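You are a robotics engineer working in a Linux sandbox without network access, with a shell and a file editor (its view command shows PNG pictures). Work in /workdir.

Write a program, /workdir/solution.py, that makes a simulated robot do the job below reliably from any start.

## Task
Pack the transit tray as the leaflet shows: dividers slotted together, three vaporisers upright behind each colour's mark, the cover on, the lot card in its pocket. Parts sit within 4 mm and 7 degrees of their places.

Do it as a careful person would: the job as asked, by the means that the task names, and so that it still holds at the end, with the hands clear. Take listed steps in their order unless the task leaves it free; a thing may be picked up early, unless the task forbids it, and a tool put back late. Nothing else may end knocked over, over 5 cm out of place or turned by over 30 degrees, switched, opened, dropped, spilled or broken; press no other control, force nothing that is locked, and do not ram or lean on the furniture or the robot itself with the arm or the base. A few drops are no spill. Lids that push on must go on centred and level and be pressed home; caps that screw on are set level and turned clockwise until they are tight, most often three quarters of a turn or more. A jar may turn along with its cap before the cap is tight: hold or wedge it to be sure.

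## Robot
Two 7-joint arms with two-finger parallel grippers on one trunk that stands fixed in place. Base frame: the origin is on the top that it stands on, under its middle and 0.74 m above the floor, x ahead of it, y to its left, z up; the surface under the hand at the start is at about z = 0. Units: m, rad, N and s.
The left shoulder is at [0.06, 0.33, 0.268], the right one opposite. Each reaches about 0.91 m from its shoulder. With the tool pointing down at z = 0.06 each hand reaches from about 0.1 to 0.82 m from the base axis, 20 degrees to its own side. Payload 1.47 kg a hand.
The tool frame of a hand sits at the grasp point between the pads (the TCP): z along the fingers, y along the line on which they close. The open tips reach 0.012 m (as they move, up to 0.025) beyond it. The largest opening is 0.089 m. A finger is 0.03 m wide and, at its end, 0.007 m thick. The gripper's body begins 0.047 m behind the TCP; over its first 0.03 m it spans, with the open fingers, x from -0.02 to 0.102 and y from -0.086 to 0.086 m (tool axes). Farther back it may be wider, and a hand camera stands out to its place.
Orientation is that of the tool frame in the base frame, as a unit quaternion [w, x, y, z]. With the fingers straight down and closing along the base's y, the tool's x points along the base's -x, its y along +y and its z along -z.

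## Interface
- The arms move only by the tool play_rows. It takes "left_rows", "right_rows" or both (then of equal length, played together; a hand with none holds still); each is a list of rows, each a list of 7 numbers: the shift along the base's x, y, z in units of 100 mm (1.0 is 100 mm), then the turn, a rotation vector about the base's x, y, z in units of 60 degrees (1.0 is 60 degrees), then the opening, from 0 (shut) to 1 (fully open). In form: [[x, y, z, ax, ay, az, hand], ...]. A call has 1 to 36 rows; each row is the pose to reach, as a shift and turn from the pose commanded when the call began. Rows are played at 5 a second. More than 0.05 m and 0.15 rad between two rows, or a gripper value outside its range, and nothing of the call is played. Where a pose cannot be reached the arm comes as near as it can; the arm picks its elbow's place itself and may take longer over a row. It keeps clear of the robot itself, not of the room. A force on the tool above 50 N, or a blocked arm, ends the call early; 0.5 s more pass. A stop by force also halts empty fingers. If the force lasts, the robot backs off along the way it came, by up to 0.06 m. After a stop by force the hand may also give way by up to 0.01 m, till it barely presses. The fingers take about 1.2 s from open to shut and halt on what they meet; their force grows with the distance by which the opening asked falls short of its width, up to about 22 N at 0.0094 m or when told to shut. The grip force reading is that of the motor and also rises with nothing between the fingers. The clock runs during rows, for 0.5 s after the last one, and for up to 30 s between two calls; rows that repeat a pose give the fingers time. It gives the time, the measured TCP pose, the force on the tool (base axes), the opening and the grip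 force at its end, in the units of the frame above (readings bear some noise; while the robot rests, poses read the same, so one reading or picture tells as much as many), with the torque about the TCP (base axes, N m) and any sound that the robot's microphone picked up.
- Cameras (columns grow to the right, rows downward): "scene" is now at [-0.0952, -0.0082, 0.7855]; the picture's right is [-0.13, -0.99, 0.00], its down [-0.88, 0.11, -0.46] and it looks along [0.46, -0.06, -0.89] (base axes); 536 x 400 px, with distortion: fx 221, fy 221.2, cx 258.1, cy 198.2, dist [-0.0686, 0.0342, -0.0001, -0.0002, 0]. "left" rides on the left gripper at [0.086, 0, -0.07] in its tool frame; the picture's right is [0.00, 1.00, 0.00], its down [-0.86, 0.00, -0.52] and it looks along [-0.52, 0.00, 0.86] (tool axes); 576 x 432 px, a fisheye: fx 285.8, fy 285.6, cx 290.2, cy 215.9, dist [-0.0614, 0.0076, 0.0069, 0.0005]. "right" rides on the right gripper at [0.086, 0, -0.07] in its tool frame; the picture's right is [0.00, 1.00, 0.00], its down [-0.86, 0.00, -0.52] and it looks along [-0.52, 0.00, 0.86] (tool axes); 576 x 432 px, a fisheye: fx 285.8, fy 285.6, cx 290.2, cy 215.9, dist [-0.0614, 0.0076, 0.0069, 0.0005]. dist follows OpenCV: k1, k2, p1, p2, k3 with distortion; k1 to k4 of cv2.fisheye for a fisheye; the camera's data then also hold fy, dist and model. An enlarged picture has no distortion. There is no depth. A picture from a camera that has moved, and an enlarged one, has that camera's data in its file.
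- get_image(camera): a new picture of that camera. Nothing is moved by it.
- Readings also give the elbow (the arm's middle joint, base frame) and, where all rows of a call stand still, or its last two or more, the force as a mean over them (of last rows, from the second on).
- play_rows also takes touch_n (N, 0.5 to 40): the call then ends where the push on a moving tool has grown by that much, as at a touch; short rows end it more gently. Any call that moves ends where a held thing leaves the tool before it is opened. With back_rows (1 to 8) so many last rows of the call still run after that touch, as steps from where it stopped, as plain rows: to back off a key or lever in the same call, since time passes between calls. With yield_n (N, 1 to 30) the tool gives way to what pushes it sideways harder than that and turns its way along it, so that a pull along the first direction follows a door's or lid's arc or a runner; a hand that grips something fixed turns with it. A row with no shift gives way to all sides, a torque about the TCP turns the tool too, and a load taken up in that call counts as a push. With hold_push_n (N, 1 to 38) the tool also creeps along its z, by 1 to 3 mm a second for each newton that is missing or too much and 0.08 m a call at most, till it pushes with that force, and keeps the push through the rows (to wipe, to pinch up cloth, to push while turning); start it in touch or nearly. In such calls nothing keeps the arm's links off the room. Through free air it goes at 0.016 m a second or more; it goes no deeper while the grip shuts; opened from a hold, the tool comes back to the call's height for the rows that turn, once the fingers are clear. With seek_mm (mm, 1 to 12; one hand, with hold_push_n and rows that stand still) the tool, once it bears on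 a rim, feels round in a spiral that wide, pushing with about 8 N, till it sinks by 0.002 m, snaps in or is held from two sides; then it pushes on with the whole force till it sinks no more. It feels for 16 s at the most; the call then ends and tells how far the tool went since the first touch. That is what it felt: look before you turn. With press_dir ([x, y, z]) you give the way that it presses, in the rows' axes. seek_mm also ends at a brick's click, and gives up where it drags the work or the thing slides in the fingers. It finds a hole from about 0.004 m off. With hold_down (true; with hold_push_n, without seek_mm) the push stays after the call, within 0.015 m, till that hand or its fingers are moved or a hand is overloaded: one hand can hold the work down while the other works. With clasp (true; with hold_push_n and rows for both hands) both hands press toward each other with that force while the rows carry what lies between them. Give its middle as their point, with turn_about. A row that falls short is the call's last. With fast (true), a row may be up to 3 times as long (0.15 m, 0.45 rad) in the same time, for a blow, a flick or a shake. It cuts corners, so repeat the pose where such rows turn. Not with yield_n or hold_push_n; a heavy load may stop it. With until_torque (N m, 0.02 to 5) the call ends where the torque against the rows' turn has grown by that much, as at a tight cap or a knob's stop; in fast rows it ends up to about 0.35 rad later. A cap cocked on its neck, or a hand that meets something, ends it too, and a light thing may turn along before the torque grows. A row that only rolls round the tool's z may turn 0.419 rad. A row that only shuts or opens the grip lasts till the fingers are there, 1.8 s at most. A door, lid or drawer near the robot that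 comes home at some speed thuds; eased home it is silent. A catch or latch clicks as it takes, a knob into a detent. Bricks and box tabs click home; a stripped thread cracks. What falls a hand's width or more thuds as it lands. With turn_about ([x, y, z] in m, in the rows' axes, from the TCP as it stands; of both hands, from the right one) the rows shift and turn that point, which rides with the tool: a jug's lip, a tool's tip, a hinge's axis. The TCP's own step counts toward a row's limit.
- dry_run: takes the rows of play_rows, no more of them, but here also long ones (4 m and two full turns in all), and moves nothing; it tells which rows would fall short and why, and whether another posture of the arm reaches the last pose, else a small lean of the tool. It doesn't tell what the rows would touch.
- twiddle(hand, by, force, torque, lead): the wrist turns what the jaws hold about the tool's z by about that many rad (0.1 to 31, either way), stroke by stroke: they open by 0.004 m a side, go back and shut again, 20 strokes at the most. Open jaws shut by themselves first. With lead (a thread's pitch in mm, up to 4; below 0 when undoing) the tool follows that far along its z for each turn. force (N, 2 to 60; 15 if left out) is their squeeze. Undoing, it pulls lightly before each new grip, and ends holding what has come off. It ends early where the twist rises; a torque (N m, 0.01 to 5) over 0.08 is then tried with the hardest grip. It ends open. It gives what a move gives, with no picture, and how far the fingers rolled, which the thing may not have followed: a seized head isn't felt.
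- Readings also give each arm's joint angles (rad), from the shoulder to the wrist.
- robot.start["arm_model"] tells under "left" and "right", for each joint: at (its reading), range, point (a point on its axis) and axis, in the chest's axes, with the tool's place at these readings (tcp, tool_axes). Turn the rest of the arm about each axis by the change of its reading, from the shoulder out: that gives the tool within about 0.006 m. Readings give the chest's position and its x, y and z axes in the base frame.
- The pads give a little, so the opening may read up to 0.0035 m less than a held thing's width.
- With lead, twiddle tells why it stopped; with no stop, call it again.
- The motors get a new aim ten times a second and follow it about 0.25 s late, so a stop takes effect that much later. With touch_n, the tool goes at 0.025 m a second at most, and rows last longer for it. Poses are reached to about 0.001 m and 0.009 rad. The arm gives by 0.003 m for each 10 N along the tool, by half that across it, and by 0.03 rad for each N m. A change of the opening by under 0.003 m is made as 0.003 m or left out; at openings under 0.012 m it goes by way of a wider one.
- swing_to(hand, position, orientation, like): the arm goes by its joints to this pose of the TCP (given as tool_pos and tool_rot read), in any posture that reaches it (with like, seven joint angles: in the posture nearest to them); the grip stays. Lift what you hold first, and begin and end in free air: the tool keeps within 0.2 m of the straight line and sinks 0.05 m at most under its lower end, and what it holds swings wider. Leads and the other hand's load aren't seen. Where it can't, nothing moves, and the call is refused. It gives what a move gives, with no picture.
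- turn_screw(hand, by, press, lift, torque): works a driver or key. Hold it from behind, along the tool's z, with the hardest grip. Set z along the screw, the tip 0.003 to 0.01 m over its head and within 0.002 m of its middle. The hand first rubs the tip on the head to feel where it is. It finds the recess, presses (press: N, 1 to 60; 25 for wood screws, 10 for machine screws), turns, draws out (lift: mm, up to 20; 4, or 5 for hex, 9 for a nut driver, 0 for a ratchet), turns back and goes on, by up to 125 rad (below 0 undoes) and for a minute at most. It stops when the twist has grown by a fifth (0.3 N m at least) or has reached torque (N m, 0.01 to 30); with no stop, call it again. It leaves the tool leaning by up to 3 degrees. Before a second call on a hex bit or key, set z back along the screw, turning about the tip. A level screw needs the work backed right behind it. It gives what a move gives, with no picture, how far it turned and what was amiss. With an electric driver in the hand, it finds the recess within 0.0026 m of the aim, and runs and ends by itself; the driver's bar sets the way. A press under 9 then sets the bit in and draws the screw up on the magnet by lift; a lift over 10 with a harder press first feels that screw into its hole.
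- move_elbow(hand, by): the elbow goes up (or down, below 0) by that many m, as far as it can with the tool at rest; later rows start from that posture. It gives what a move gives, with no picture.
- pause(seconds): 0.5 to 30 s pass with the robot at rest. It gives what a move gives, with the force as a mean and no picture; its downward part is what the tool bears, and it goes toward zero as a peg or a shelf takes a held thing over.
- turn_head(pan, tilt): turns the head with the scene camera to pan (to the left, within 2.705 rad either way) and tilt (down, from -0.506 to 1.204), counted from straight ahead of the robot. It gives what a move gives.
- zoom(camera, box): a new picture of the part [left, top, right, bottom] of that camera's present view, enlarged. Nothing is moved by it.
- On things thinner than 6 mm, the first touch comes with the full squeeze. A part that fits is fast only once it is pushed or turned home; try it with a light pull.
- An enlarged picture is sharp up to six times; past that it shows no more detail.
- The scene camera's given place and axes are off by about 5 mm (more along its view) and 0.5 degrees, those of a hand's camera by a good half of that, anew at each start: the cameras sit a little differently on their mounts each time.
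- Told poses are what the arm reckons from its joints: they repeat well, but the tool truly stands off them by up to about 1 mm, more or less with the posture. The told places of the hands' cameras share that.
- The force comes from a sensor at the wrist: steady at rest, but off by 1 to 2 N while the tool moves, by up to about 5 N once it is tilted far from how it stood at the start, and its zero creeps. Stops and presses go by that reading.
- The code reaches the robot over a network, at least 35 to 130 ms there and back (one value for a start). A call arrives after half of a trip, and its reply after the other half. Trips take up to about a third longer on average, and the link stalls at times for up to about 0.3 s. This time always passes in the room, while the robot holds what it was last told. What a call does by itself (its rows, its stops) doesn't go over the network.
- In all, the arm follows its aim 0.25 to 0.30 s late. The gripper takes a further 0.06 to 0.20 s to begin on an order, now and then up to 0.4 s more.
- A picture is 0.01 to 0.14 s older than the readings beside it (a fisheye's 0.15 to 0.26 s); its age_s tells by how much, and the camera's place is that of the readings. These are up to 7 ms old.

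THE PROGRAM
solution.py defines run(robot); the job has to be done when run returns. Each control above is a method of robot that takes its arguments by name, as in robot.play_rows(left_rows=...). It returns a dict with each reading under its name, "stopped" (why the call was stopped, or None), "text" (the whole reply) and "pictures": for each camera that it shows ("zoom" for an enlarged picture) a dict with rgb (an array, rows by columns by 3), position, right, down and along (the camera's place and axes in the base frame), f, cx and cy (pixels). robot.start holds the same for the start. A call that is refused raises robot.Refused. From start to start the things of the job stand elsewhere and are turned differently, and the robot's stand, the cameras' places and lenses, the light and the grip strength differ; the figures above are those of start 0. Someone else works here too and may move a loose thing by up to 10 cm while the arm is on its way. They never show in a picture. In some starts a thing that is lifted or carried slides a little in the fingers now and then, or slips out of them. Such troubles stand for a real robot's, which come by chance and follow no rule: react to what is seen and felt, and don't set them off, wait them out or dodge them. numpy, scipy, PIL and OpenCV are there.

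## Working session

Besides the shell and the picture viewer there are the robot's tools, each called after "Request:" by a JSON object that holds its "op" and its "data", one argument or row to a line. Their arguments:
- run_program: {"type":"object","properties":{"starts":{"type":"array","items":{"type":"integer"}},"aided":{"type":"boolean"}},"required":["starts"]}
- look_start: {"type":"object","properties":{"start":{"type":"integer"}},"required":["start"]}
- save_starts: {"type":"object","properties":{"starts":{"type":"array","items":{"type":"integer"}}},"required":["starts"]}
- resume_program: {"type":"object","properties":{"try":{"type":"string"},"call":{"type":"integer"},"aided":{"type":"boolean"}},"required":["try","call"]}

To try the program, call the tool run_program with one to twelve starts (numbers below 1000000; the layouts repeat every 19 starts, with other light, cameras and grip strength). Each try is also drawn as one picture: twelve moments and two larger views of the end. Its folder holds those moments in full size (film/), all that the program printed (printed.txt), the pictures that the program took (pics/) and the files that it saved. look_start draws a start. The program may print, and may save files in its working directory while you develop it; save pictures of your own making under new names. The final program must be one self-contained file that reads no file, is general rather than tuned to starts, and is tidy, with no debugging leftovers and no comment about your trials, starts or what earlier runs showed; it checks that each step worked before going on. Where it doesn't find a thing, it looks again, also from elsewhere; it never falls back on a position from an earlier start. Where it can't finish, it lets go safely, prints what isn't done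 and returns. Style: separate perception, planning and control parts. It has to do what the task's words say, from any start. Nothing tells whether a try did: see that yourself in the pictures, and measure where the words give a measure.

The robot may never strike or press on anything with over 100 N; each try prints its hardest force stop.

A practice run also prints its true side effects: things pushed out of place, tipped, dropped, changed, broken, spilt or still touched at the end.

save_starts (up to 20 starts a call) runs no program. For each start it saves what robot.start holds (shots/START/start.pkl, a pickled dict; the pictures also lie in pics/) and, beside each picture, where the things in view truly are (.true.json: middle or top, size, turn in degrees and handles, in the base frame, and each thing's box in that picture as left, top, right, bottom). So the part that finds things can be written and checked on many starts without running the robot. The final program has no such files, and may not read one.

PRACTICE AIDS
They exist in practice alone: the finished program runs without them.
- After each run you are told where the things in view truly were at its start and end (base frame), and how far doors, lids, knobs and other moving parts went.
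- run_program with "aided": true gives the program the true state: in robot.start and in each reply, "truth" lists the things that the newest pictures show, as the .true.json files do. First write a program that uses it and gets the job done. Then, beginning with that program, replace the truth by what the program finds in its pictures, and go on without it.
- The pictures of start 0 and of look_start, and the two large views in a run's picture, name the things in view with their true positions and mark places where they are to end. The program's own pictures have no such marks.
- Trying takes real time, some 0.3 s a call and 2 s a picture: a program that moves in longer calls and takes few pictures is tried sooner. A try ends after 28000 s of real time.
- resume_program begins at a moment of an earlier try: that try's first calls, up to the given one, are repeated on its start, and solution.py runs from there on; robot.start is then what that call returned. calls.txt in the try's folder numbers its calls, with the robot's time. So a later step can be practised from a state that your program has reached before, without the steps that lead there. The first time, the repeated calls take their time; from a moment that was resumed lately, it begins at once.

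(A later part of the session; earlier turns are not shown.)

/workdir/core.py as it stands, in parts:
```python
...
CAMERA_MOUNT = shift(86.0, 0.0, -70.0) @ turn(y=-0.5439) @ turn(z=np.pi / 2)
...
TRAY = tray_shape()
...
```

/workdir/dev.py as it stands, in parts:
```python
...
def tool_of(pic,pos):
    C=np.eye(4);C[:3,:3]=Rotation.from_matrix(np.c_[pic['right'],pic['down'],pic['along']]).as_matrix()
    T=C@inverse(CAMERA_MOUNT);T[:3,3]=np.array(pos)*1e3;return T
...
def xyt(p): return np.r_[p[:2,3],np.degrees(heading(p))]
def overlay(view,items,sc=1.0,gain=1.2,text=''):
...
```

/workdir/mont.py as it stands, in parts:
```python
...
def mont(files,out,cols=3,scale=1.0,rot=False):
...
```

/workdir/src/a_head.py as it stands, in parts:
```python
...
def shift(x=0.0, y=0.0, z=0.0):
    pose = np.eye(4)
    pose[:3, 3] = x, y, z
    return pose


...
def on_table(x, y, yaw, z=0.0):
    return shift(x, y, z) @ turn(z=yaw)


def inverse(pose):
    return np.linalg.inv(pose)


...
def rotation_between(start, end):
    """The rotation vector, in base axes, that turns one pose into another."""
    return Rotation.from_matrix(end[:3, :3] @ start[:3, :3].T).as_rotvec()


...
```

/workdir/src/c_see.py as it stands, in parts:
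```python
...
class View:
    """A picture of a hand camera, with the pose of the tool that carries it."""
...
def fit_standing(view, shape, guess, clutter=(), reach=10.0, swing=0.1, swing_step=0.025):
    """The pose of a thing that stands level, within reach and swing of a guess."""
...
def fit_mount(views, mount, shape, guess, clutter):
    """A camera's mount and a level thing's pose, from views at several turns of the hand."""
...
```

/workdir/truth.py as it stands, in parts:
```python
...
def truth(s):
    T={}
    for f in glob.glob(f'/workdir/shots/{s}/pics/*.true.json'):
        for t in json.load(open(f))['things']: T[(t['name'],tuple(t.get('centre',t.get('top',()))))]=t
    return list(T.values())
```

```bash
cd /workdir && cat lib0.py solution.py truth.py
```

```text
import numpy as np, cv2, pickle
from scipy.spatial.transform import Rotation as Rot
def q2R(q): return Rot.from_quat([q[1],q[2],q[3],q[0]]).as_matrix()
def R2q(R):
    q=Rot.from_matrix(R).as_quat(); return [float(q[3]),float(q[0]),float(q[1]),float(q[2])]
DOWN=np.diag([-1.,1,-1])
def Rz(a): return Rot.from_rotvec([0,0,a]).as_matrix()
def Ry(a): return Rot.from_rotvec([0,a,0]).as_matrix()
def Rx(a): return Rot.from_rotvec([a,0,0]).as_matrix()
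class Arm:
    def __init__(s,robot,side):
        s.r=robot;s.side=side
        s.p=np.array(robot.start[side+'_tool_pos']);s.R=q2R(robot.start[side+'_tool_rot']);s.g=robot.start[side+'_grip_width']/0.089
        s.g=min(1,s.g)
    def go(s,p,R=None,g=None,step=0.04,ast=0.14,**kw):
        p=np.array(p,float);R=s.R if R is None else R;g=s.g if g is None else g
        d=p-s.p;w=Rot.from_matrix(R@s.R.T).as_rotvec()
        n=max(1,int(np.ceil(max(np.linalg.norm(d)/step,np.linalg.norm(w)/ast))))
        rows=[[*map(float,d*(i+1)/n*10),*map(float,w*(i+1)/n/(np.pi/3)),float(g)] for i in range(n)]
        o=s.r.play_rows(**{s.side+'_rows':rows},**kw)
        s.p,s.R,s.g=p,R,g
        if o['stopped']:
            s.p=np.array(o[s.side+'_tool_pos']);s.R=q2R(o[s.side+'_tool_rot'])
        return o
def proj(pic,P):
    P=np.atleast_2d(P)-pic['position']
    X=P@np.array([pic['right'],pic['down'],pic['along']]).T
    m=pic.get('model');fy=pic.get('fy',pic['f'])
    if m=='fisheye':
        r=np.hypot(X[:,0],X[:,1]);t=np.arctan2(r,X[:,2]);k=pic['dist']
        td=t*(1+k[0]*t**2+k[1]*t**4+k[2]*t**6+k[3]*t**8);s=td/np.maximum(r,1e-9)
        x,y=X[:,0]*s,X[:,1]*s
    else:
        x,y=X[:,0]/X[:,2],X[:,1]/X[:,2]
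        if m=='radial':
            k=pic['dist'];r2=x*x+y*y;s=1+k[0]*r2+k[1]*r2*r2+k[4]*r2**3
            x,y=x*s+2*k[2]*x*y+k[3]*(r2+2*x*x),y*s+k[2]*(r2+2*y*y)+2*k[3]*x*y
    return np.c_[pic['cx']+pic['f']*x,pic['cy']+fy*y]
CAMP=np.array([0.086,0,-0.07])
CAMR=np.array([[0,1,0],[-0.8557,0,-0.5175],[-0.5175,0,0.8557]]).T
def tool_for_cam(campos,target,yaw):
    """tool pose so that camera at campos looks at target; yaw = heading used when looking straight down"""
    a=np.array(target,float)-campos;a/=np.linalg.norm(a)
    r=Rz(yaw)@np.array([0,1.,0]);r-=a*(r@a);r/=np.linalg.norm(r)
    Rc=np.c_[r,np.cross(a,r),a];R=Rc@CAMR.T
    U,_,V=np.linalg.svd(R);R=U@V
    return campos-R@CAMP,R
class Log:
    def __init__(s,robot): s.r=robot;s.L=[];s.base={c:dict(robot.start['pictures'][c]) for c in robot.start['pictures']}
    def img(s,cam,tag=''):
        o=s.r.get_image(camera=cam);s.L.append((tag,cam,o));return o['pictures'][cam]
    def zoom(s,cam,box,tag='',state=None):
        o=s.r.zoom(camera=cam,box=[int(round(b)) for b in box]);o['state']=state;s.L.append((tag,cam,o));return o['pictures']['zoom']
    def zoom_at(s,cam,state,P,half,tag=''):
        pic=dict(s.base[cam])
        if cam!='scene':
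            R=q2R(state[cam+'_tool_rot']);Rc=R@CAMR
            pic.update(position=np.array(state[cam+'_tool_pos'])+R@CAMP,right=Rc[:,0],down=Rc[:,1],along=Rc[:,2])
        u,v=proj(pic,P)[0];h,w=pic['rgb'].shape[:2]
        return s.zoom(cam,[max(0,u-half),max(0,v-half),min(w,u+half),min(h,v+half)],tag,state)
    def save(s): pickle.dump(s.L,open('log.pkl','wb'))
class Kin:
    def __init__(s,start,side):
        m=start['arm_model'][side];C=np.array(start['chest axes']).T;c=np.array(start['chest position'])
        s.q0=np.array(m['at']);s.lim=np.array(m['range']);s.pt=np.array(m['point'])@C.T+c;s.ax=np.array(m['axis'])@C.T
        s.ax/=np.linalg.norm(s.ax,axis=1)[:,None]
        s.p0=C@np.array(m['tcp'])+c;U,_,V=np.linalg.svd(C@np.array(m['tool_axes']).T);s.R0=U@V
    def fk(s,q):
        R=np.eye(3);t=np.zeros(3);A=[];P=[]
        for i in range(7):
            A.append(R@s.ax[i]);P.append(R@s.pt[i]+t)
            Ri=cv2.Rodrigues(s.ax[i]*(q[i]-s.q0[i]))[0]
            t=t+R@(s.pt[i]-Ri@s.pt[i]);R=R@Ri
        p=R@s.p0+t;A=np.array(A);P=np.array(P)
        return p,R@s.R0,np.vstack([np.cross(A,p-P).T,A.T]),P
    def ik(s,p,R,q,free=(0,1,3,4,5,6)):
        q=np.array(q,float);free=list(free)
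        for _ in range(80):
            pp,RR,J,_=s.fk(q);e=np.r_[p-pp,0.3*cv2.Rodrigues(R@RR.T)[0].ravel()]
            if np.linalg.norm(e)<2e-5: return q
            J=J[:,free]*np.array([1,1,1,.3,.3,.3])[:,None]
            d=J.T@np.linalg.solve(J@J.T+1e-4*np.eye(6),e);q[free]+=d*min(1,0.4/np.abs(d).max())
        return None
    def natural(s,p,R):
        w=p-R[:,2]*0.247-s.pt[0];h=np.arctan2(w[1],w[0])*s.ax[0][2]
        best=None
        for q7 in(0.,):
            q=s.ik(p,R,[h,0,0,2.0,0,1.3,q7])
            if q is not None:
                q[6]=(q[6]+np.pi)%(2*np.pi)-np.pi;return q
class Arm2:
    def __init__(s,robot,side,st):
        s.r=robot;s.side=side;s.st=st;s.K=Kin(robot.start,side);s.g=min(1.,st['o'][side+'_grip_width']/0.0888)
    @property
    def p(s): return np.array(s.st['o'][s.side+'_tool_pos'])
    @property
    def R(s): return q2R(s.st['o'][s.side+'_tool_rot'])
    @property
    def q(s): return np.array(s.st['o'][s.side+'_joint angles'])
    def swing(s,p,R):
        p=np.array(p,float);q=s.K.natural(p,R)
        o=s.r.swing_to(hand=s.side,position=p.tolist(),orientation=R2q(R),like=np.clip(q,s.K.lim[:,0],s.K.lim[:,1]).tolist());s.st['o']=o
        s.rep('swing',p,R,o);return o
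    def rep(s,t,p,R,o):
        print(t,s.side,'t',o['time_s'],'err',np.round((s.p-p)*1e3,1),np.round(Rot.from_matrix(s.R@R.T).as_rotvec()*1e3),'q',s.q,'F',o[s.side+'_force'],'w',o[s.side+'_grip_width'],o[s.side+'_grasp_force'],o['stopped'])
    def go(s,p=None,R=None,g=None,step=0.04,ast=0.14,hold=0,**kw):
        p=s.p if p is None else np.array(p,float);R=s.R if R is None else R;g=s.g if g is None else g
        d=p-s.p;w=Rot.from_matrix(R@s.R.T).as_rotvec()
        n=max(1,int(np.ceil(max(np.linalg.norm(d)/step,np.linalg.norm(w)/ast))))
        rows=[[*map(float,d*(i+1)/n*10),*map(float,w*(i+1)/n/(np.pi/3)),float(g)] for i in range(n)]
        rows+=rows[-1:]*hold
        o=s.r.play_rows(**{s.side+'_rows':rows},**kw);s.st['o']=o;s.g=g
        s.rep('go',p,R,o);return o
    def grip(s,g):
        o=s.r.play_rows(**{s.side+'_rows':[[0,0,0,0,0,0,float(g)]]*2});s.st['o']=o;s.g=g;s.rep('grip',s.p,s.R,o);return o
def zoom_pts(G,cam,state,P,tag,m=4):
    pic=dict(G.base[cam])
    if cam!='scene':
        R=q2R(state[cam+'_tool_rot']);Rc=R@CAMR
        pic.update(position=np.array(state[cam+'_tool_pos'])+R@CAMP,right=Rc[:,0],down=Rc[:,1],along=Rc[:,2])
    uv=proj(pic,P);h,w=pic['rgb'].shape[:2];lo=uv.min(0)-m;hi=uv.max(0)+m
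    return G.zoom(cam,[max(0,lo[0]),max(0,lo[1]),min(w,hi[0]),min(h,hi[1])],tag,state)
def boxpts(c,half,R=np.eye(3)):
    return np.array([c+R@(np.array(half)*[a,b,d]) for a in(-1,0,1) for b in(-1,0,1) for d in(-1,1)])
import numpy as np, cv2, pickle
from scipy.spatial.transform import Rotation as Rot
def q2R(q): return Rot.from_quat([q[1],q[2],q[3],q[0]]).as_matrix()
def R2q(R):
    q=Rot.from_matrix(R).as_quat(); return [float(q[3]),float(q[0]),float(q[1]),float(q[2])]
DOWN=np.diag([-1.,1,-1])
def Rz(a): return Rot.from_rotvec([0,0,a]).as_matrix()
def Ry(a): return Rot.from_rotvec([0,a,0]).as_matrix()
def Rx(a): return Rot.from_rotvec([a,0,0]).as_matrix()
class Arm:
    def __init__(s,robot,side):
        s.r=robot;s.side=side
        s.p=np.array(robot.start[side+'_tool_pos']);s.R=q2R(robot.start[side+'_tool_rot']);s.g=robot.start[side+'_grip_width']/0.089
        s.g=min(1,s.g)
    def go(s,p,R=None,g=None,step=0.04,ast=0.14,**kw):
        p=np.array(p,float);R=s.R if R is None else R;g=s.g if g is None else g
        d=p-s.p;w=Rot.from_matrix(R@s.R.T).as_rotvec()
        n=max(1,int(np.ceil(max(np.linalg.norm(d)/step,np.linalg.norm(w)/ast))))
        rows=[[*map(float,d*(i+1)/n*10),*map(float,w*(i+1)/n/(np.pi/3)),float(g)] for i in range(n)]
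        o=s.r.play_rows(**{s.side+'_rows':rows},**kw)
        s.p,s.R,s.g=p,R,g
        if o['stopped']:
            s.p=np.array(o[s.side+'_tool_pos']);s.R=q2R(o[s.side+'_tool_rot'])
        return o
def proj(pic,P):
    P=np.atleast_2d(P)-pic['position']
    X=P@np.array([pic['right'],pic['down'],pic['along']]).T
    m=pic.get('model');fy=pic.get('fy',pic['f'])
    if m=='fisheye':
        r=np.hypot(X[:,0],X[:,1]);t=np.arctan2(r,X[:,2]);k=pic['dist']
        td=t*(1+k[0]*t**2+k[1]*t**4+k[2]*t**6+k[3]*t**8);s=td/np.maximum(r,1e-9)
        x,y=X[:,0]*s,X[:,1]*s
    else:
        x,y=X[:,0]/X[:,2],X[:,1]/X[:,2]
        if m=='radial':
            k=pic['dist'];r2=x*x+y*y;s=1+k[0]*r2+k[1]*r2*r2+k[4]*r2**3
            x,y=x*s+2*k[2]*x*y+k[3]*(r2+2*x*x),y*s+k[2]*(r2+2*y*y)+2*k[3]*x*y
    return np.c_[pic['cx']+pic['f']*x,pic['cy']+fy*y]
CAMP=np.array([0.086,0,-0.07])
CAMR=np.array([[0,1,0],[-0.8557,0,-0.5175],[-0.5175,0,0.8557]]).T
def tool_for_cam(campos,target,yaw):
    """tool pose so that camera at campos looks at target; yaw = heading used when looking straight down"""
    a=np.array(target,float)-campos;a/=np.linalg.norm(a)
    r=Rz(yaw)@np.array([0,1.,0]);r-=a*(r@a);r/=np.linalg.norm(r)
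    Rc=np.c_[r,np.cross(a,r),a];R=Rc@CAMR.T
    U,_,V=np.linalg.svd(R);R=U@V
    return campos-R@CAMP,R
class Log:
    def __init__(s,robot): s.r=robot;s.L=[];s.base={c:dict(robot.start['pictures'][c]) for c in robot.start['pictures']}
    def img(s,cam,tag=''):
        o=s.r.get_image(camera=cam);s.L.append((tag,cam,o));return o['pictures'][cam]
    def zoom(s,cam,box,tag='',state=None):
        o=s.r.zoom(camera=cam,box=[int(round(b)) for b in box]);o['state']=state;s.L.append((tag,cam,o));return o['pictures']['zoom']
    def zoom_at(s,cam,state,P,half,tag=''):
        pic=dict(s.base[cam])
        if cam!='scene':
            R=q2R(state[cam+'_tool_rot']);Rc=R@CAMR
            pic.update(position=np.array(state[cam+'_tool_pos'])+R@CAMP,right=Rc[:,0],down=Rc[:,1],along=Rc[:,2])
        u,v=proj(pic,P)[0];h,w=pic['rgb'].shape[:2]
        return s.zoom(cam,[max(0,u-half),max(0,v-half),min(w,u+half),min(h,v+half)],tag,state)
    def save(s): pickle.dump(s.L,open('log.pkl','wb'))
class Kin:
    def __init__(s,start,side):
        m=start['arm_model'][side];C=np.array(start['chest axes']).T;c=np.array(start['chest position'])
        s.q0=np.array(m['at']);s.lim=np.array(m['range']);s.pt=np.array(m['point'])@C.T+c;s.ax=np.array(m['axis'])@C.T
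        s.ax/=np.linalg.norm(s.ax,axis=1)[:,None]
        s.p0=C@np.array(m['tcp'])+c;U,_,V=np.linalg.svd(C@np.array(m['tool_axes']).T);s.R0=U@V
    def fk(s,q):
        R=np.eye(3);t=np.zeros(3);A=[];P=[]
        for i in range(7):
            A.append(R@s.ax[i]);P.append(R@s.pt[i]+t)
            Ri=cv2.Rodrigues(s.ax[i]*(q[i]-s.q0[i]))[0]
            t=t+R@(s.pt[i]-Ri@s.pt[i]);R=R@Ri
        p=R@s.p0+t;A=np.array(A);P=np.array(P)
        return p,R@s.R0,np.vstack([np.cross(A,p-P).T,A.T]),P
    def ik(s,p,R,q,free=(0,1,3,4,5,6)):
        q=np.array(q,float);free=list(free)
        for _ in range(80):
            pp,RR,J,_=s.fk(q);e=np.r_[p-pp,0.3*cv2.Rodrigues(R@RR.T)[0].ravel()]
            if np.linalg.norm(e)<2e-5: return q
            J=J[:,free]*np.array([1,1,1,.3,.3,.3])[:,None]
            d=J.T@np.linalg.solve(J@J.T+1e-4*np.eye(6),e);q[free]+=d*min(1,0.4/np.abs(d).max())
        return None
    def natural(s,p,R):
        w=p-R[:,2]*0.247-s.pt[0];h=np.arctan2(w[1],w[0])*s.ax[0][2]
        best=None
        for q7 in(0.,):
            q=s.ik(p,R,[h,0,0,2.0,0,1.3,q7])
            if q is not None:
                q[6]=(q[6]+np.pi)%(2*np.pi)-np.pi;return q
class Arm2:
    def __init__(s,robot,side,st):
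        s.r=robot;s.side=side;s.st=st;s.K=Kin(robot.start,side);s.g=min(1.,st['o'][side+'_grip_width']/0.0888)
    @property
    def p(s): return np.array(s.st['o'][s.side+'_tool_pos'])
    @property
    def R(s): return q2R(s.st['o'][s.side+'_tool_rot'])
    @property
    def q(s): return np.array(s.st['o'][s.side+'_joint angles'])
    def swing(s,p,R):
        p=np.array(p,float);q=s.K.natural(p,R)
        o=s.r.swing_to(hand=s.side,position=p.tolist(),orientation=R2q(R),like=np.clip(q,s.K.lim[:,0],s.K.lim[:,1]).tolist());s.st['o']=o
        s.rep('swing',p,R,o);return o
    def rep(s,t,p,R,o):
        print(t,s.side,'t',o['time_s'],'err',np.round((s.p-p)*1e3,1),np.round(Rot.from_matrix(s.R@R.T).as_rotvec()*1e3),'q',s.q,'F',o[s.side+'_force'],'w',o[s.side+'_grip_width'],o[s.side+'_grasp_force'],o['stopped'])
    def go(s,p=None,R=None,g=None,step=0.04,ast=0.14,hold=0,**kw):
        p=s.p if p is None else np.array(p,float);R=s.R if R is None else R;g=s.g if g is None else g
        d=p-s.p;w=Rot.from_matrix(R@s.R.T).as_rotvec()
        n=max(1,int(np.ceil(max(np.linalg.norm(d)/step,np.linalg.norm(w)/ast))))
        rows=[[*map(float,d*(i+1)/n*10),*map(float,w*(i+1)/n/(np.pi/3)),float(g)] for i in range(n)]
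        rows+=rows[-1:]*hold
        o=s.r.play_rows(**{s.side+'_rows':rows},**kw);s.st['o']=o;s.g=g
        s.rep('go',p,R,o);return o
    def grip(s,g):
        o=s.r.play_rows(**{s.side+'_rows':[[0,0,0,0,0,0,float(g)]]*2});s.st['o']=o;s.g=g;s.rep('grip',s.p,s.R,o);return o
def zoom_pts(G,cam,state,P,tag,m=4):
    pic=dict(G.base[cam])
    if cam!='scene':
        R=q2R(state[cam+'_tool_rot']);Rc=R@CAMR
        pic.update(position=np.array(state[cam+'_tool_pos'])+R@CAMP,right=Rc[:,0],down=Rc[:,1],along=Rc[:,2])
    uv=proj(pic,P);h,w=pic['rgb'].shape[:2];lo=uv.min(0)-m;hi=uv.max(0)+m
    return G.zoom(cam,[max(0,lo[0]),max(0,lo[1]),min(w,hi[0]),min(h,hi[1])],tag,state)
def boxpts(c,half,R=np.eye(3)):
    return np.array([c+R@(np.array(half)*[a,b,d]) for a in(-1,0,1) for b in(-1,0,1) for d in(-1,1)])
def run(robot):
    np.set_printoptions(precision=2,suppress=True,linewidth=200)
    st={'o':robot.start};L=Arm2(robot,'left',st);R=Arm2(robot,'right',st)
    out=open('out.txt','w')
    def P(*a): print(*a,file=out,flush=True)
    R.rep=L.rep=lambda *a:None
    L.go([L.p[0],L.p[1],0.36]);L.swing([0.26,0.68,0.36],Rz(np.pi)@DOWN)
    def rep(t,p,Q):
        o=st['o'];P(t,'t',o['time_s'],'err',(R.p-p)*1e3,Rot.from_matrix(R.R@Q.T).as_rotvec()*1e3,'q',R.q,'F',o['right_force'],o['stopped'])
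    def rows(d,n,g=0.2,**kw):
        st['o']=robot.play_rows(right_rows=[[*(np.array(d)*10*(i+1)/n).tolist(),0,0,0,g] for i in range(n)],**kw)
    Q=Rz(np.pi/2)@DOWN
    for p in([0.36,-0.42,0.27],[0.42,-0.30,0.27]):
        p=np.array(p);R.swing(p,Q);rep('swing',p,Q)
        for d,n in(([0,0,-0.05],2),([0,0,-0.03],2),([0,0,-0.01],2),([0,0,-0.01],2),([0.0005,0,-0.005],2),([0,0.0005,-0.005],2),([0,0,-0.005],2),([0,0,0.02],2),([0,0,-0.02],4)):
            rows(d,n);p=p+d;rep(str(d),p,Q)
        rows([0,0,0.12],3)
    def flipped(p,Q,s=1):
        h=np.arctan2(p[1]+0.33,p[0]-0.06)
        q=R.K.ik(np.array(p),Q,[h+0.5*s,-0.4,-0.4*s,2.4,2.9*s,-1.2,0],free=(0,1,2,3,5,6));q[6]=(q[6]+np.pi)%(2*np.pi)-np.pi;return q
    for p,yaw,dz in(([0.245,-0.29,0.26],74,0.19),([0.201,-0.3425,0.26],74,0.136),([0.245,-0.29,0.26],-106,0.19),([0.245,-0.29,0.26],164,0.17),([0.43,-0.23,0.26],105,0.17),([0.36,-0.05,0.26],90,0.1)):
        p=np.array(p);Q=Rz(np.radians(yaw))@DOWN;q=flipped(p,Q);P('like',q)
        try: st['o']=robot.swing_to(hand='right',position=p.tolist(),orientation=R2q(Q),like=q.tolist())
        except robot.Refused as e: P('refused',e);continue
        rep('flip',p,Q)
        robot.get_image(camera='scene')
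        o=robot.dry_run(right_rows=[[0,0,-dz*10*(i+1)/6,0,0,0,0.2] for i in range(6)]);P(o['text'][:400])
        for k in range(2):
            rows([0,0,-dz/2],3);p=p-[0,0,dz/2];rep('down',p,Q)
        robot.get_image(camera='scene')
        rows([0,0,dz],5);p=p+[0,0,dz];rep('up',p,Q)
    for p,yaw,dz in(([0.245,-0.29,0.26],74,0.19),([0.201,-0.3425,0.26],74,0.136)):
        p=np.array(p);Q=Rz(np.radians(yaw))@DOWN
        try: R.swing(p,Q)
        except robot.Refused as e: P('refused',e);continue
        rep('nat',p,Q)
        o=robot.dry_run(right_rows=[[0,0,-dz*10*(i+1)/10,0,0,0,0.2] for i in range(10)]);P(o['text'][:900])
import json,glob
def truth(s):
    T={}
    for f in glob.glob(f'/workdir/shots/{s}/pics/*.true.json'):
        for t in json.load(open(f))['things']: T[(t['name'],tuple(t.get('centre',t.get('top',()))))]=t
    return list(T.values())
```

View /workdir/start0/pics/000_scene.png

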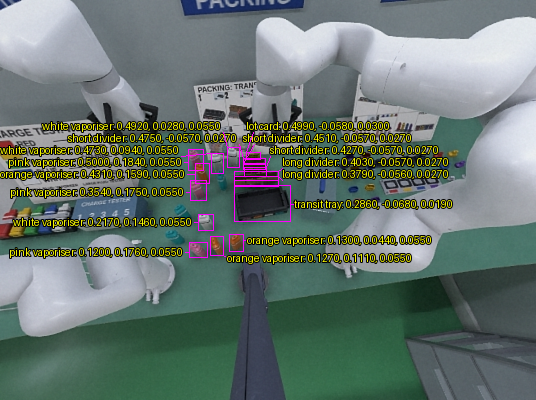

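```bash
cd /workdir && cat runs/007_start15/out.txt | cut -c1-220; cat mont.py showlog.py; python3 -c "
import pickle
for r in ('004','005'):
    L=pickle.load(open(f'runs/{r}_start0/log.pkl','rb'))
    print(r,[(t,c,list(o['pictures'])[0]) for t,c,o in L])
"; ls v | head -80
```

```text
swing t 5.4 err [-0.3  0.1  0.1] [1.41 4.24 2.83] q [-0.3  -0.56  0.    2.43  0.    1.28  1.27] F [0.3, 0.2, 0.4] None
[0, 0, -0.05] t 6.9 err [-0.6  0.  -0.3] [-1.41 -1.41  2.83] q [-0.3  -0.54  0.01  2.56  0.    1.12  1.27] F [0.4, -0.1, -0.4] None
[0, 0, -0.03] t 7.9 err [ 0.  -0.4 -0.2] [0.   0.   2.83] q [-0.3  -0.5   0.01  2.62  0.    1.02  1.27] F [0.3, 0.3, 0.0] None
[0, 0, -0.01] t 8.9 err [ 0.2 -0.3  0.1] [-0.   -2.83  2.83] q [-0.3  -0.49  0.01  2.64  0.    0.99  1.27] F [0.2, 0.2, 0.1] None
[0, 0, -0.01] t 9.9 err [-0.1 -0.3 -0.5] [0.   0.   2.83] q [-0.3  -0.47  0.01  2.67  0.    0.95  1.27] F [0.1, 0.1, 0.0] None
[0.0005, 0, -0.005] t 10.8 err [-0.1  0.3  0. ] [-1.41 -1.41  2.83] q [-0.3  -0.46  0.01  2.67  0.01  0.93  1.27] F [0.0, 0.3, -0.1] None
[0, 0.0005, -0.005] t 11.8 err [0.  0.4 0. ] [-0.   -2.83  2.83] q [-0.3  -0.45  0.01  2.68  0.01  0.91  1.28] F [0.7, 0.0, -0.3] None
[0, 0, -0.005] t 12.8 err [ 0.3  0.2 -0.3] [0.   0.   2.83] q [-0.3  -0.44  0.01  2.69  0.01  0.9   1.28] F [0.3, 0.0, -0.2] None
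[0, 0, 0.02] t 13.8 err [ 0.   0.1 -0.3] [-1.41 -1.41  2.83] q [-0.3  -0.48  0.01  2.66  0.01  0.96  1.28] F [0.4, -0.2, 0.2] None
[0, 0, -0.02] t 15.2 err [-0.2  0.4 -0.3] [0.   0.   2.83] q [-0.3  -0.45  0.01  2.69  0.01  0.89  1.28] F [0.5, 0.0, 0.2] None
swing t 18.4 err [-0.4 -0.9  0. ] [-1.41 -1.41  0.  ] q [ 0.06 -0.39  0.02  2.31  0.01  1.23  1.65] F [0.0, -0.2, 0.0] None
[0, 0, -0.05] t 20.1 err [0.  0.4 0.1] [-1.41 -1.41  2.83] q [ 0.06 -0.36  0.02  2.42  0.01  1.07  1.65] F [0.5, 0.1, -0.2] None
[0, 0, -0.03] t 21.1 err [ 0.6 -0.1 -0. ] [-2.83  0.    2.83] q [ 0.06 -0.32  0.03  2.48  0.01  0.98  1.65] F [0.6, -0.1, -0.1] None
[0, 0, -0.01] t 22.1 err [-0.1 -0.1  0.1] [-1.41 -1.41  0.  ] q [ 0.06 -0.31  0.03  2.5   0.01  0.95  1.65] F [0.8, 0.1, 0.2] None
[0, 0, -0.01] t 23.0 err [0.3 0.2 0.2] [-1.41 -1.41  2.83] q [ 0.05 -0.29  0.03  2.52  0.01  0.92  1.65] F [0.0, 0.3, -0.1] None
[0.0005, 0, -0.005] t 24.0 err [0.  0.2 0.4] [-1.41 -1.41  2.83] q [ 0.05 -0.28  0.03  2.52  0.01  0.9   1.65] F [0.3, 0.0, 0.2] None
[0, 0.0005, -0.005] t 25.0 err [ 0.  -0.4  0.4] [-1.41 -1.41  2.83] q [ 0.05 -0.27  0.03  2.53  0.01  0.88  1.65] F [0.1, 0.0, 0.2] None
[0, 0, -0.005] t 26.0 err [ 0.  -0.4  0.7] [-1.41 -1.41  2.83] q [ 0.05 -0.27  0.03  2.54  0.01  0.87  1.65] F [0.1, -0.1, -0.2] None
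[0, 0, 0.02] t 27.0 err [-0.3 -0.2  0.4] [-1.41 -4.24  0.  ] q [ 0.05 -0.3   0.03  2.51  0.01  0.93  1.65] F [0.5, 0.2, -0.2] None
[0, 0, -0.02] t 28.3 err [ 0.2 -0.2  0.3] [-2.83  0.    2.83] q [ 0.05 -0.26  0.03  2.54  0.01  0.87  1.65] F [0.4, 0.1, 0.4] None
like [ 0.94 -0.55 -0.45  2.4   2.9  -1.25 -0.67]
flip t 34.2 err [-0.3  0.6  0.4] [ 5.6  -0.79 -0.14] q [ 0.93 -0.55 -0.45  2.4   2.9  -1.25 -0.67] F [0.6, 0.0, 0.0] None
every row is in reach
down t 35.5 err [-0.1 -0.3  0. ] [ 1.6   1.2  -1.74] q [ 0.94 -0.44 -0.54  2.6   2.87 -0.94 -0.69] F [0.3, 0.2, 0.0] None
down t 36.6 err [0.4 0.1 0.2] [-1.2   1.6  -0.14] q [ 1.01 -0.16 -0.71  2.7   2.95 -0.57 -0.82] F [0.6, 0.3, 0.2] None
up t 38.3 err [-0.3  0.   0.4] [ 1.2  -1.6  -0.14] q [ 0.94 -0.55 -0.45  2.4   2.9  -1.25 -0.67] F [0.6, 0.2, 0.0] None
like [ 0.63 -0.73 -0.36  2.53  2.9  -1.32 -0.87]
flip t 39.4 err [-0.6 -0.1  0. ] [ 2.8  -0.39 -0.14] q [ 0.64 -0.73 -0.36  2.53  2.9  -1.32 -0.86] F [0.2, 0.3, -0.6] None
every row is in reach
down t 40.6 err [ 0.2 -0.2  0.1] [ 0.39  2.8  -0.14] q [ 0.64 -0.68 -0.41  2.69  2.85 -1.11 -0.85] F [0.3, 0.3, 0.0] None
down t 41.8 err [-0.1  0.   0.2] [ 0.39  2.8  -0.14] q [ 0.65 -0.55 -0.49  2.82  2.81 -0.85 -0.84] F [0.4, -0.3, 0.2] None
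up t 43.5 err [0.1 0.  0.5] [ 0.    0.   -0.14] q [ 0.65 -0.73 -0.36  2.52  2.89 -1.32 -0.85] F [0.1, -0.2, -0.3] None
like [ 0.94 -0.55 -0.45  2.4   2.9  -1.25  2.47]
flip t 47.9 err [0.3 0.4 0.4] [0.39 2.8  2.66] q [ 0.91 -0.54 -0.44  2.4   2.91 -1.25  2.45] F [0.1, 0.1, 0.0] None
every row is in reach
down t 49.2 err [ 0.  -0.2 -0.1] [-0.81  4.4   2.66] q [ 0.92 -0.43 -0.53  2.6   2.88 -0.94  2.44] F [0.4, 0.2, -0.1] None
down t 50.4 err [ 0.5  0.3 -0.1] [-2.01  5.99  2.66] q [ 0.96 -0.15 -0.67  2.7   2.97 -0.57  2.29] F [0.5, 0.2, 0.1] None
up t 52.0 err [ 0.2 -0.7 -0.1] [1.6  1.2  3.86] q [ 0.92 -0.54 -0.45  2.4   2.91 -1.25  2.45] F [0.1, -0.2, -0.3] None
like [ 0.94 -0.55 -0.45  2.4   2.9  -1.25 -2.24]
flip t 58.0 err [-0.3  0.   0.2] [-1.98  0.28  2.25] q [ 0.98 -0.56 -0.47  2.4   2.88 -1.26 -2.21] F [0.2, 0.1, -0.2] None
every row is in reach
down t 59.3 err [0.3 0.1 0.2] [-3.96  0.56  2.25] q [ 0.97 -0.46 -0.54  2.58  2.86 -0.98 -2.23] F [0.2, 0.1, -0.1] None
down t 60.5 err [ 0.  -0.8  0.2] [-3.96  0.56  2.25] q [ 1.03 -0.25 -0.69  2.69  2.88 -0.66 -2.3 ] F [0.4, 0.0, 0.0] None
up t 62.2 err [ 0.  -0.2  0.2] [-2.26 -1.7   2.25] q [ 0.97 -0.56 -0.47  2.4   2.88 -1.26 -2.22] F [0.5, 0.3, -0.4] None
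like [ 2.67 -0.29 -2.23  1.71  2.9  -1.26 -1.33]
flip t 64.8 err [ 0.1 -0.3  0.2] [ 2.44  3.17 -0.81] q [ 2.56 -0.34 -2.06  1.71  2.83 -1.28 -1.26] F [0.1, -0.3, -0.4] None
every row is in reach
down t 66.0 err [-0.1  0.4 -0.6] [ 0.    0.   -0.81] q [ 2.54 -0.48 -1.99  1.89  2.65 -1.09 -1.09] F [0.3, 0.0, -0.4] None
down t 67.2 err [ 0.1 -0.1  0.3] [-1.59  1.22 -0.81] q [ 2.65 -0.59 -2.12  2.    2.5  -0.92 -0.96] F [0.3, 0.0, -0.1] None
up t 68.8 err [-0.4 -0.1  0.7] [ 0.37 -2.8  -0.81] q [ 2.46 -0.42 -1.88  1.73  2.73 -1.3  -1.16] F [0.5, -0.1, -0.4] None
like [ 3.36 -0.36 -2.43  1.58  2.9  -1.29 -0.6 ]
flip t 70.5 err [-0.1  0.2  0.4] [ 1.41 -1.41 -1.41] q [ 3.06 -0.56 -1.89  1.61  2.61 -1.37 -0.34] F [0.0, 0.1, 0.4] None
every row is in reach
down t 71.8 err [ 0.2  0.  -0.4] [ 2.83 -0.   -1.41] q [ 3.03 -0.63 -1.85  1.73  2.51 -1.28 -0.25] F [0.1, -0.2, 0.0] None
down t 73.0 err [ 0.1 -0.1 -0.3] [ 2.83 -0.    0.  ] q [ 3.05 -0.68 -1.9   1.82  2.44 -1.18 -0.19] F [0.5, 0.0, -0.4] None
up t 74.6 err [ 0.1 -0.1  0.3] [ 2.83 -0.    0.  ] q [ 3.02 -0.62 -1.78  1.62  2.53 -1.41 -0.27] F [0.3, -0.4, -0.5] None
nat t 79.5 err [ 0.1 -0.1  0.3] [-1.99 -4.    2.66] q [ 0.23 -1.08 -0.01  2.72 -0.01  1.5   2.07] F [0.2, -0.1, -0.5] None
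every row is in reach
nat t 80.7 err [0.1 0.2 0.1] [ 2.41 -3.19  2.66] q [-0.12 -1.3   0.01  2.78  0.01  1.67  1.74] F [0.0, -0.1, -0.6] None
every row is in reach
import sys,cv2,numpy as np
def mont(files,out,cols=3,scale=1.0,rot=False):
    ims=[cv2.imread(f) if isinstance(f,str) else f for f in files]
    if rot: ims=[i[::-1,::-1].copy() for i in ims]
    h=max(i.shape[0] for i in ims);w=max(i.shape[1] for i in ims)
    rows=(len(ims)+cols-1)//cols
    M=np.zeros((rows*h,cols*w,3),np.uint8)
    for k,i in enumerate(ims):
        y,x=k//cols*h,k%cols*w
        M[y:y+i.shape[0],x:x+i.shape[1]]=i
        if isinstance(files[k],str): cv2.putText(M,files[k].split('/')[-1][:-4],(x+3,y+14),0,0.5,(0,255,255),1)
    if scale!=1: M=cv2.resize(M,None,fx=scale,fy=scale,interpolation=cv2.INTER_AREA if scale<1 else cv2.INTER_CUBIC)
    cv2.imwrite(out,M)
if __name__=='__main__':
    mont(sys.argv[4:],sys.argv[1],int(sys.argv[2]),abs(float(sys.argv[3])),float(sys.argv[3])<0)
import pickle,cv2,mont,sys
L=pickle.load(open(sys.argv[1]+'/log.pkl','rb'))
pat=sys.argv[2] if len(sys.argv)>2 else ''
ims=[]
for tag,cam,o in L:
    if not any(x in tag for x in pat.split(',')): continue
    p=list(o['pictures'].values())[0]
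    im=p['rgb'][:,:,::-1]
    im=(im[::-1,::-1] if cam!='scene' else im).copy();cv2.putText(im,tag,(3,14),0,0.5,(0,255,255),1);ims.append(im)
mont.mont(ims,'v/a.png',int(sys.argv[3]) if len(sys.argv)>3 else 3,float(sys.argv[4]) if len(sys.argv)>4 else 1)
004 [('top', 'right', 'zoom'), ('topR', 'right', 'zoom'), ('topRz', 'right', 'zoom'), ('topL', 'right', 'zoom'), ('front', 'right', 'zoom'), ('frontR', 'right', 'zoom'), ('frontslot', 'right', 'zoom'), ('rackfront', 'right', 'zoom'), ('rackfrontz', 'right', 'zoom'), ('racktop', 'right', 'zoom'), ('side', 'right', 'zoom'), ('sidez', 'right', 'zoom'), ('rackside', 'right', 'zoom'), ('racksidez', 'right', 'zoom'), ('covertop', 'right', 'zoom'), ('coverside', 'right', 'zoom'), ('vap', 'left', 'zoom'), ('vapz', 'left', 'zoom'), ('vaptop', 'left', 'zoom'), ('l', 'left', 'left')]
005 [('cal_0.22_4', 'right', 'zoom'), ('cal_0.22_-86', 'right', 'zoom'), ('cal_0.22_-176', 'right', 'zoom'), ('cal_0.22_-266', 'right', 'zoom'), ('cal2_[0.286, -0.02, 0.14]_-86', 'right', 'zoom'), ('cal2_[0.286, -0.1, 0.14]_94', 'right', 'zoom'), ('cal2_[0.25, -0.06, 0.14]_-176', 'right', 'zoom'), ('cal2_[0.34, -0.06, 0.3]_4', 'right', 'zoom'), ('cal2_[0.25, -0.15, 0.3]_94', 'right', 'zoom'), ('cover_-30', 'right', 'zoom'), ('cover_-90', 'right', 'zoom'), ('cover_-90', 'right', 'zoom'), ('cover_180', 'right', 'zoom'), ('cal_0.22_4', 'left', 'zoom'), ('cal_0.22_94', 'left', 'zoom'), ('cal_0.22_184', 'left', 'zoom'), ('cal_0.22_274', 'left', 'zoom'), ('cal2_[0.286, -0.02, 0.14]_-86', 'left', 'zoom'), ('cal2_[0.286, -0.1, 0.14]_94', 'left', 'zoom'), ('cal2_[0.25, -0.06, 0.14]_-176', 'left', 'zoom'), ('cal2_[0.34, -0.06, 0.3]_4', 'left', 'zoom'), ('cal2_[0.25, -0.15, 0.3]_94', 'left', 'zoom'), ('grip_open', 'left', 'zoom'), ('grip_0.3', 'left', 'zoom'), ('grip_shut',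 'left', 'zoom'), ('grip_shutz', 'left', 'zoom'), ('grip_side', 'left', 'zoom'), ('grip_sidez', 'left', 'zoom'), ('grip_side_open', 'left', 'zoom')]
a.png
b.png
c.png
frontR.png
left.png
right.png
scenes0.png
scenes12.png
scenes18.png
scenes6.png
sidez.png
topR.png
topRz.png
```

```bash
cd /workdir && cat > t5.py <<'EOF'
from dev import *
L=pickle.load(open('runs/005_start0/log.pkl','rb'))
from truth import truth
t=[t for t in truth(0) if 'tray' in t['name']][0];print(t)
bench=np.array([85.,125,112])
T0=on_table(t['centre'][0]*1e3,t['centre'][1]*1e3,np.radians(t['yaw']))@shift(-7)
ims=[]
for cam in('right','left'):
    def mk(mount,sel):
        return [View(o['pictures']['zoom'],tool_of(o['pictures']['zoom'],o['state'][c+'_tool_pos']),o['state'][c+'_grip_width']*1e3,mount,bench) for tag,c,o in L if c==cam and tag.startswith(sel)]
    V=mk(CAMERA_MOUNT,'cal_')
    t0=time.time()
    f=fit_standing(V[0],TRAY,T0@on_table(6,-5,0.03));print('first',xyt(f.pose),f.quality,time.time()-t0)
    m,ft=fit_mount(V,CAMERA_MOUNT,TRAY,f.pose,[]);print(cam,'mount',(inverse(CAMERA_MOUNT)@m)[:3,3],rotation_between(np.eye(4),inverse(CAMERA_MOUNT)@m)*1e3,xyt(ft.pose),ft.quality,time.time()-t0)
    for v in mk(m,'cal'):
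        f=fit_standing(v,TRAY,T0@on_table(6,-5,0.03));print(xyt(f.pose),'%.2f'%f.quality)
        ims.append(overlay(v,[(TRAY,f.pose,[])]))
mont.mont(ims[:9],'v/a.png',3,0.8)
EOF
python3 t5.py
```

```text
{'name': 'transit tray', 'centre': [0.286, -0.068, 0.019], 'size': [0.207, 0.108, 0.038], 'yaw': -86.0, 'tilt': 0, 'foot_top_z': [0.0, 0.038], 'box': [35, 34, 158, 138]}
first [286.07 -59.37 -86.2 ] 0.6629688 0.1490793228149414
right mount [-0.96 -0.23 -1.01] [ 1.92 -0.72 -0.1 ] [285.14 -60.94 -86.12] 0.65585554 0.2570786476135254
[285.03 -60.81 -86.14] 0.61
[285.14 -60.96 -86.13] 0.95
[285.08 -60.98 -86.1 ] 0.74
[285.26 -61.38 -86.15] 0.90
[285.29 -61.05 -86.13] 0.90
[285.   -60.99 -86.13] 0.85
[285.23 -60.91 -86.09] 0.82
[285.07 -61.04 -86.12] 0.92
[284.92 -60.54 -86.13] 0.92
first [286.02 -63.42 -86.52] 0.5992006 0.12370824813842773
left mount [ 0.95 -0.    1.16] [1.19 3.29 1.31] [285.79 -61.18 -86.57] 0.61646277 0.2325904369354248
[285.86 -61.11 -86.62] 0.72
[285.78 -61.34 -86.56] 0.91
[285.7  -61.01 -86.54] 0.65
[285.82 -61.2  -86.57] 0.96
[285.99 -61.71 -86.58] 0.89
[285.76 -61.02 -86.55] 0.84
[285.57 -61.47 -86.55] 0.80
[285.32 -60.97 -86.57] 0.93
[285.76 -61.05 -86.55] 0.82
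```

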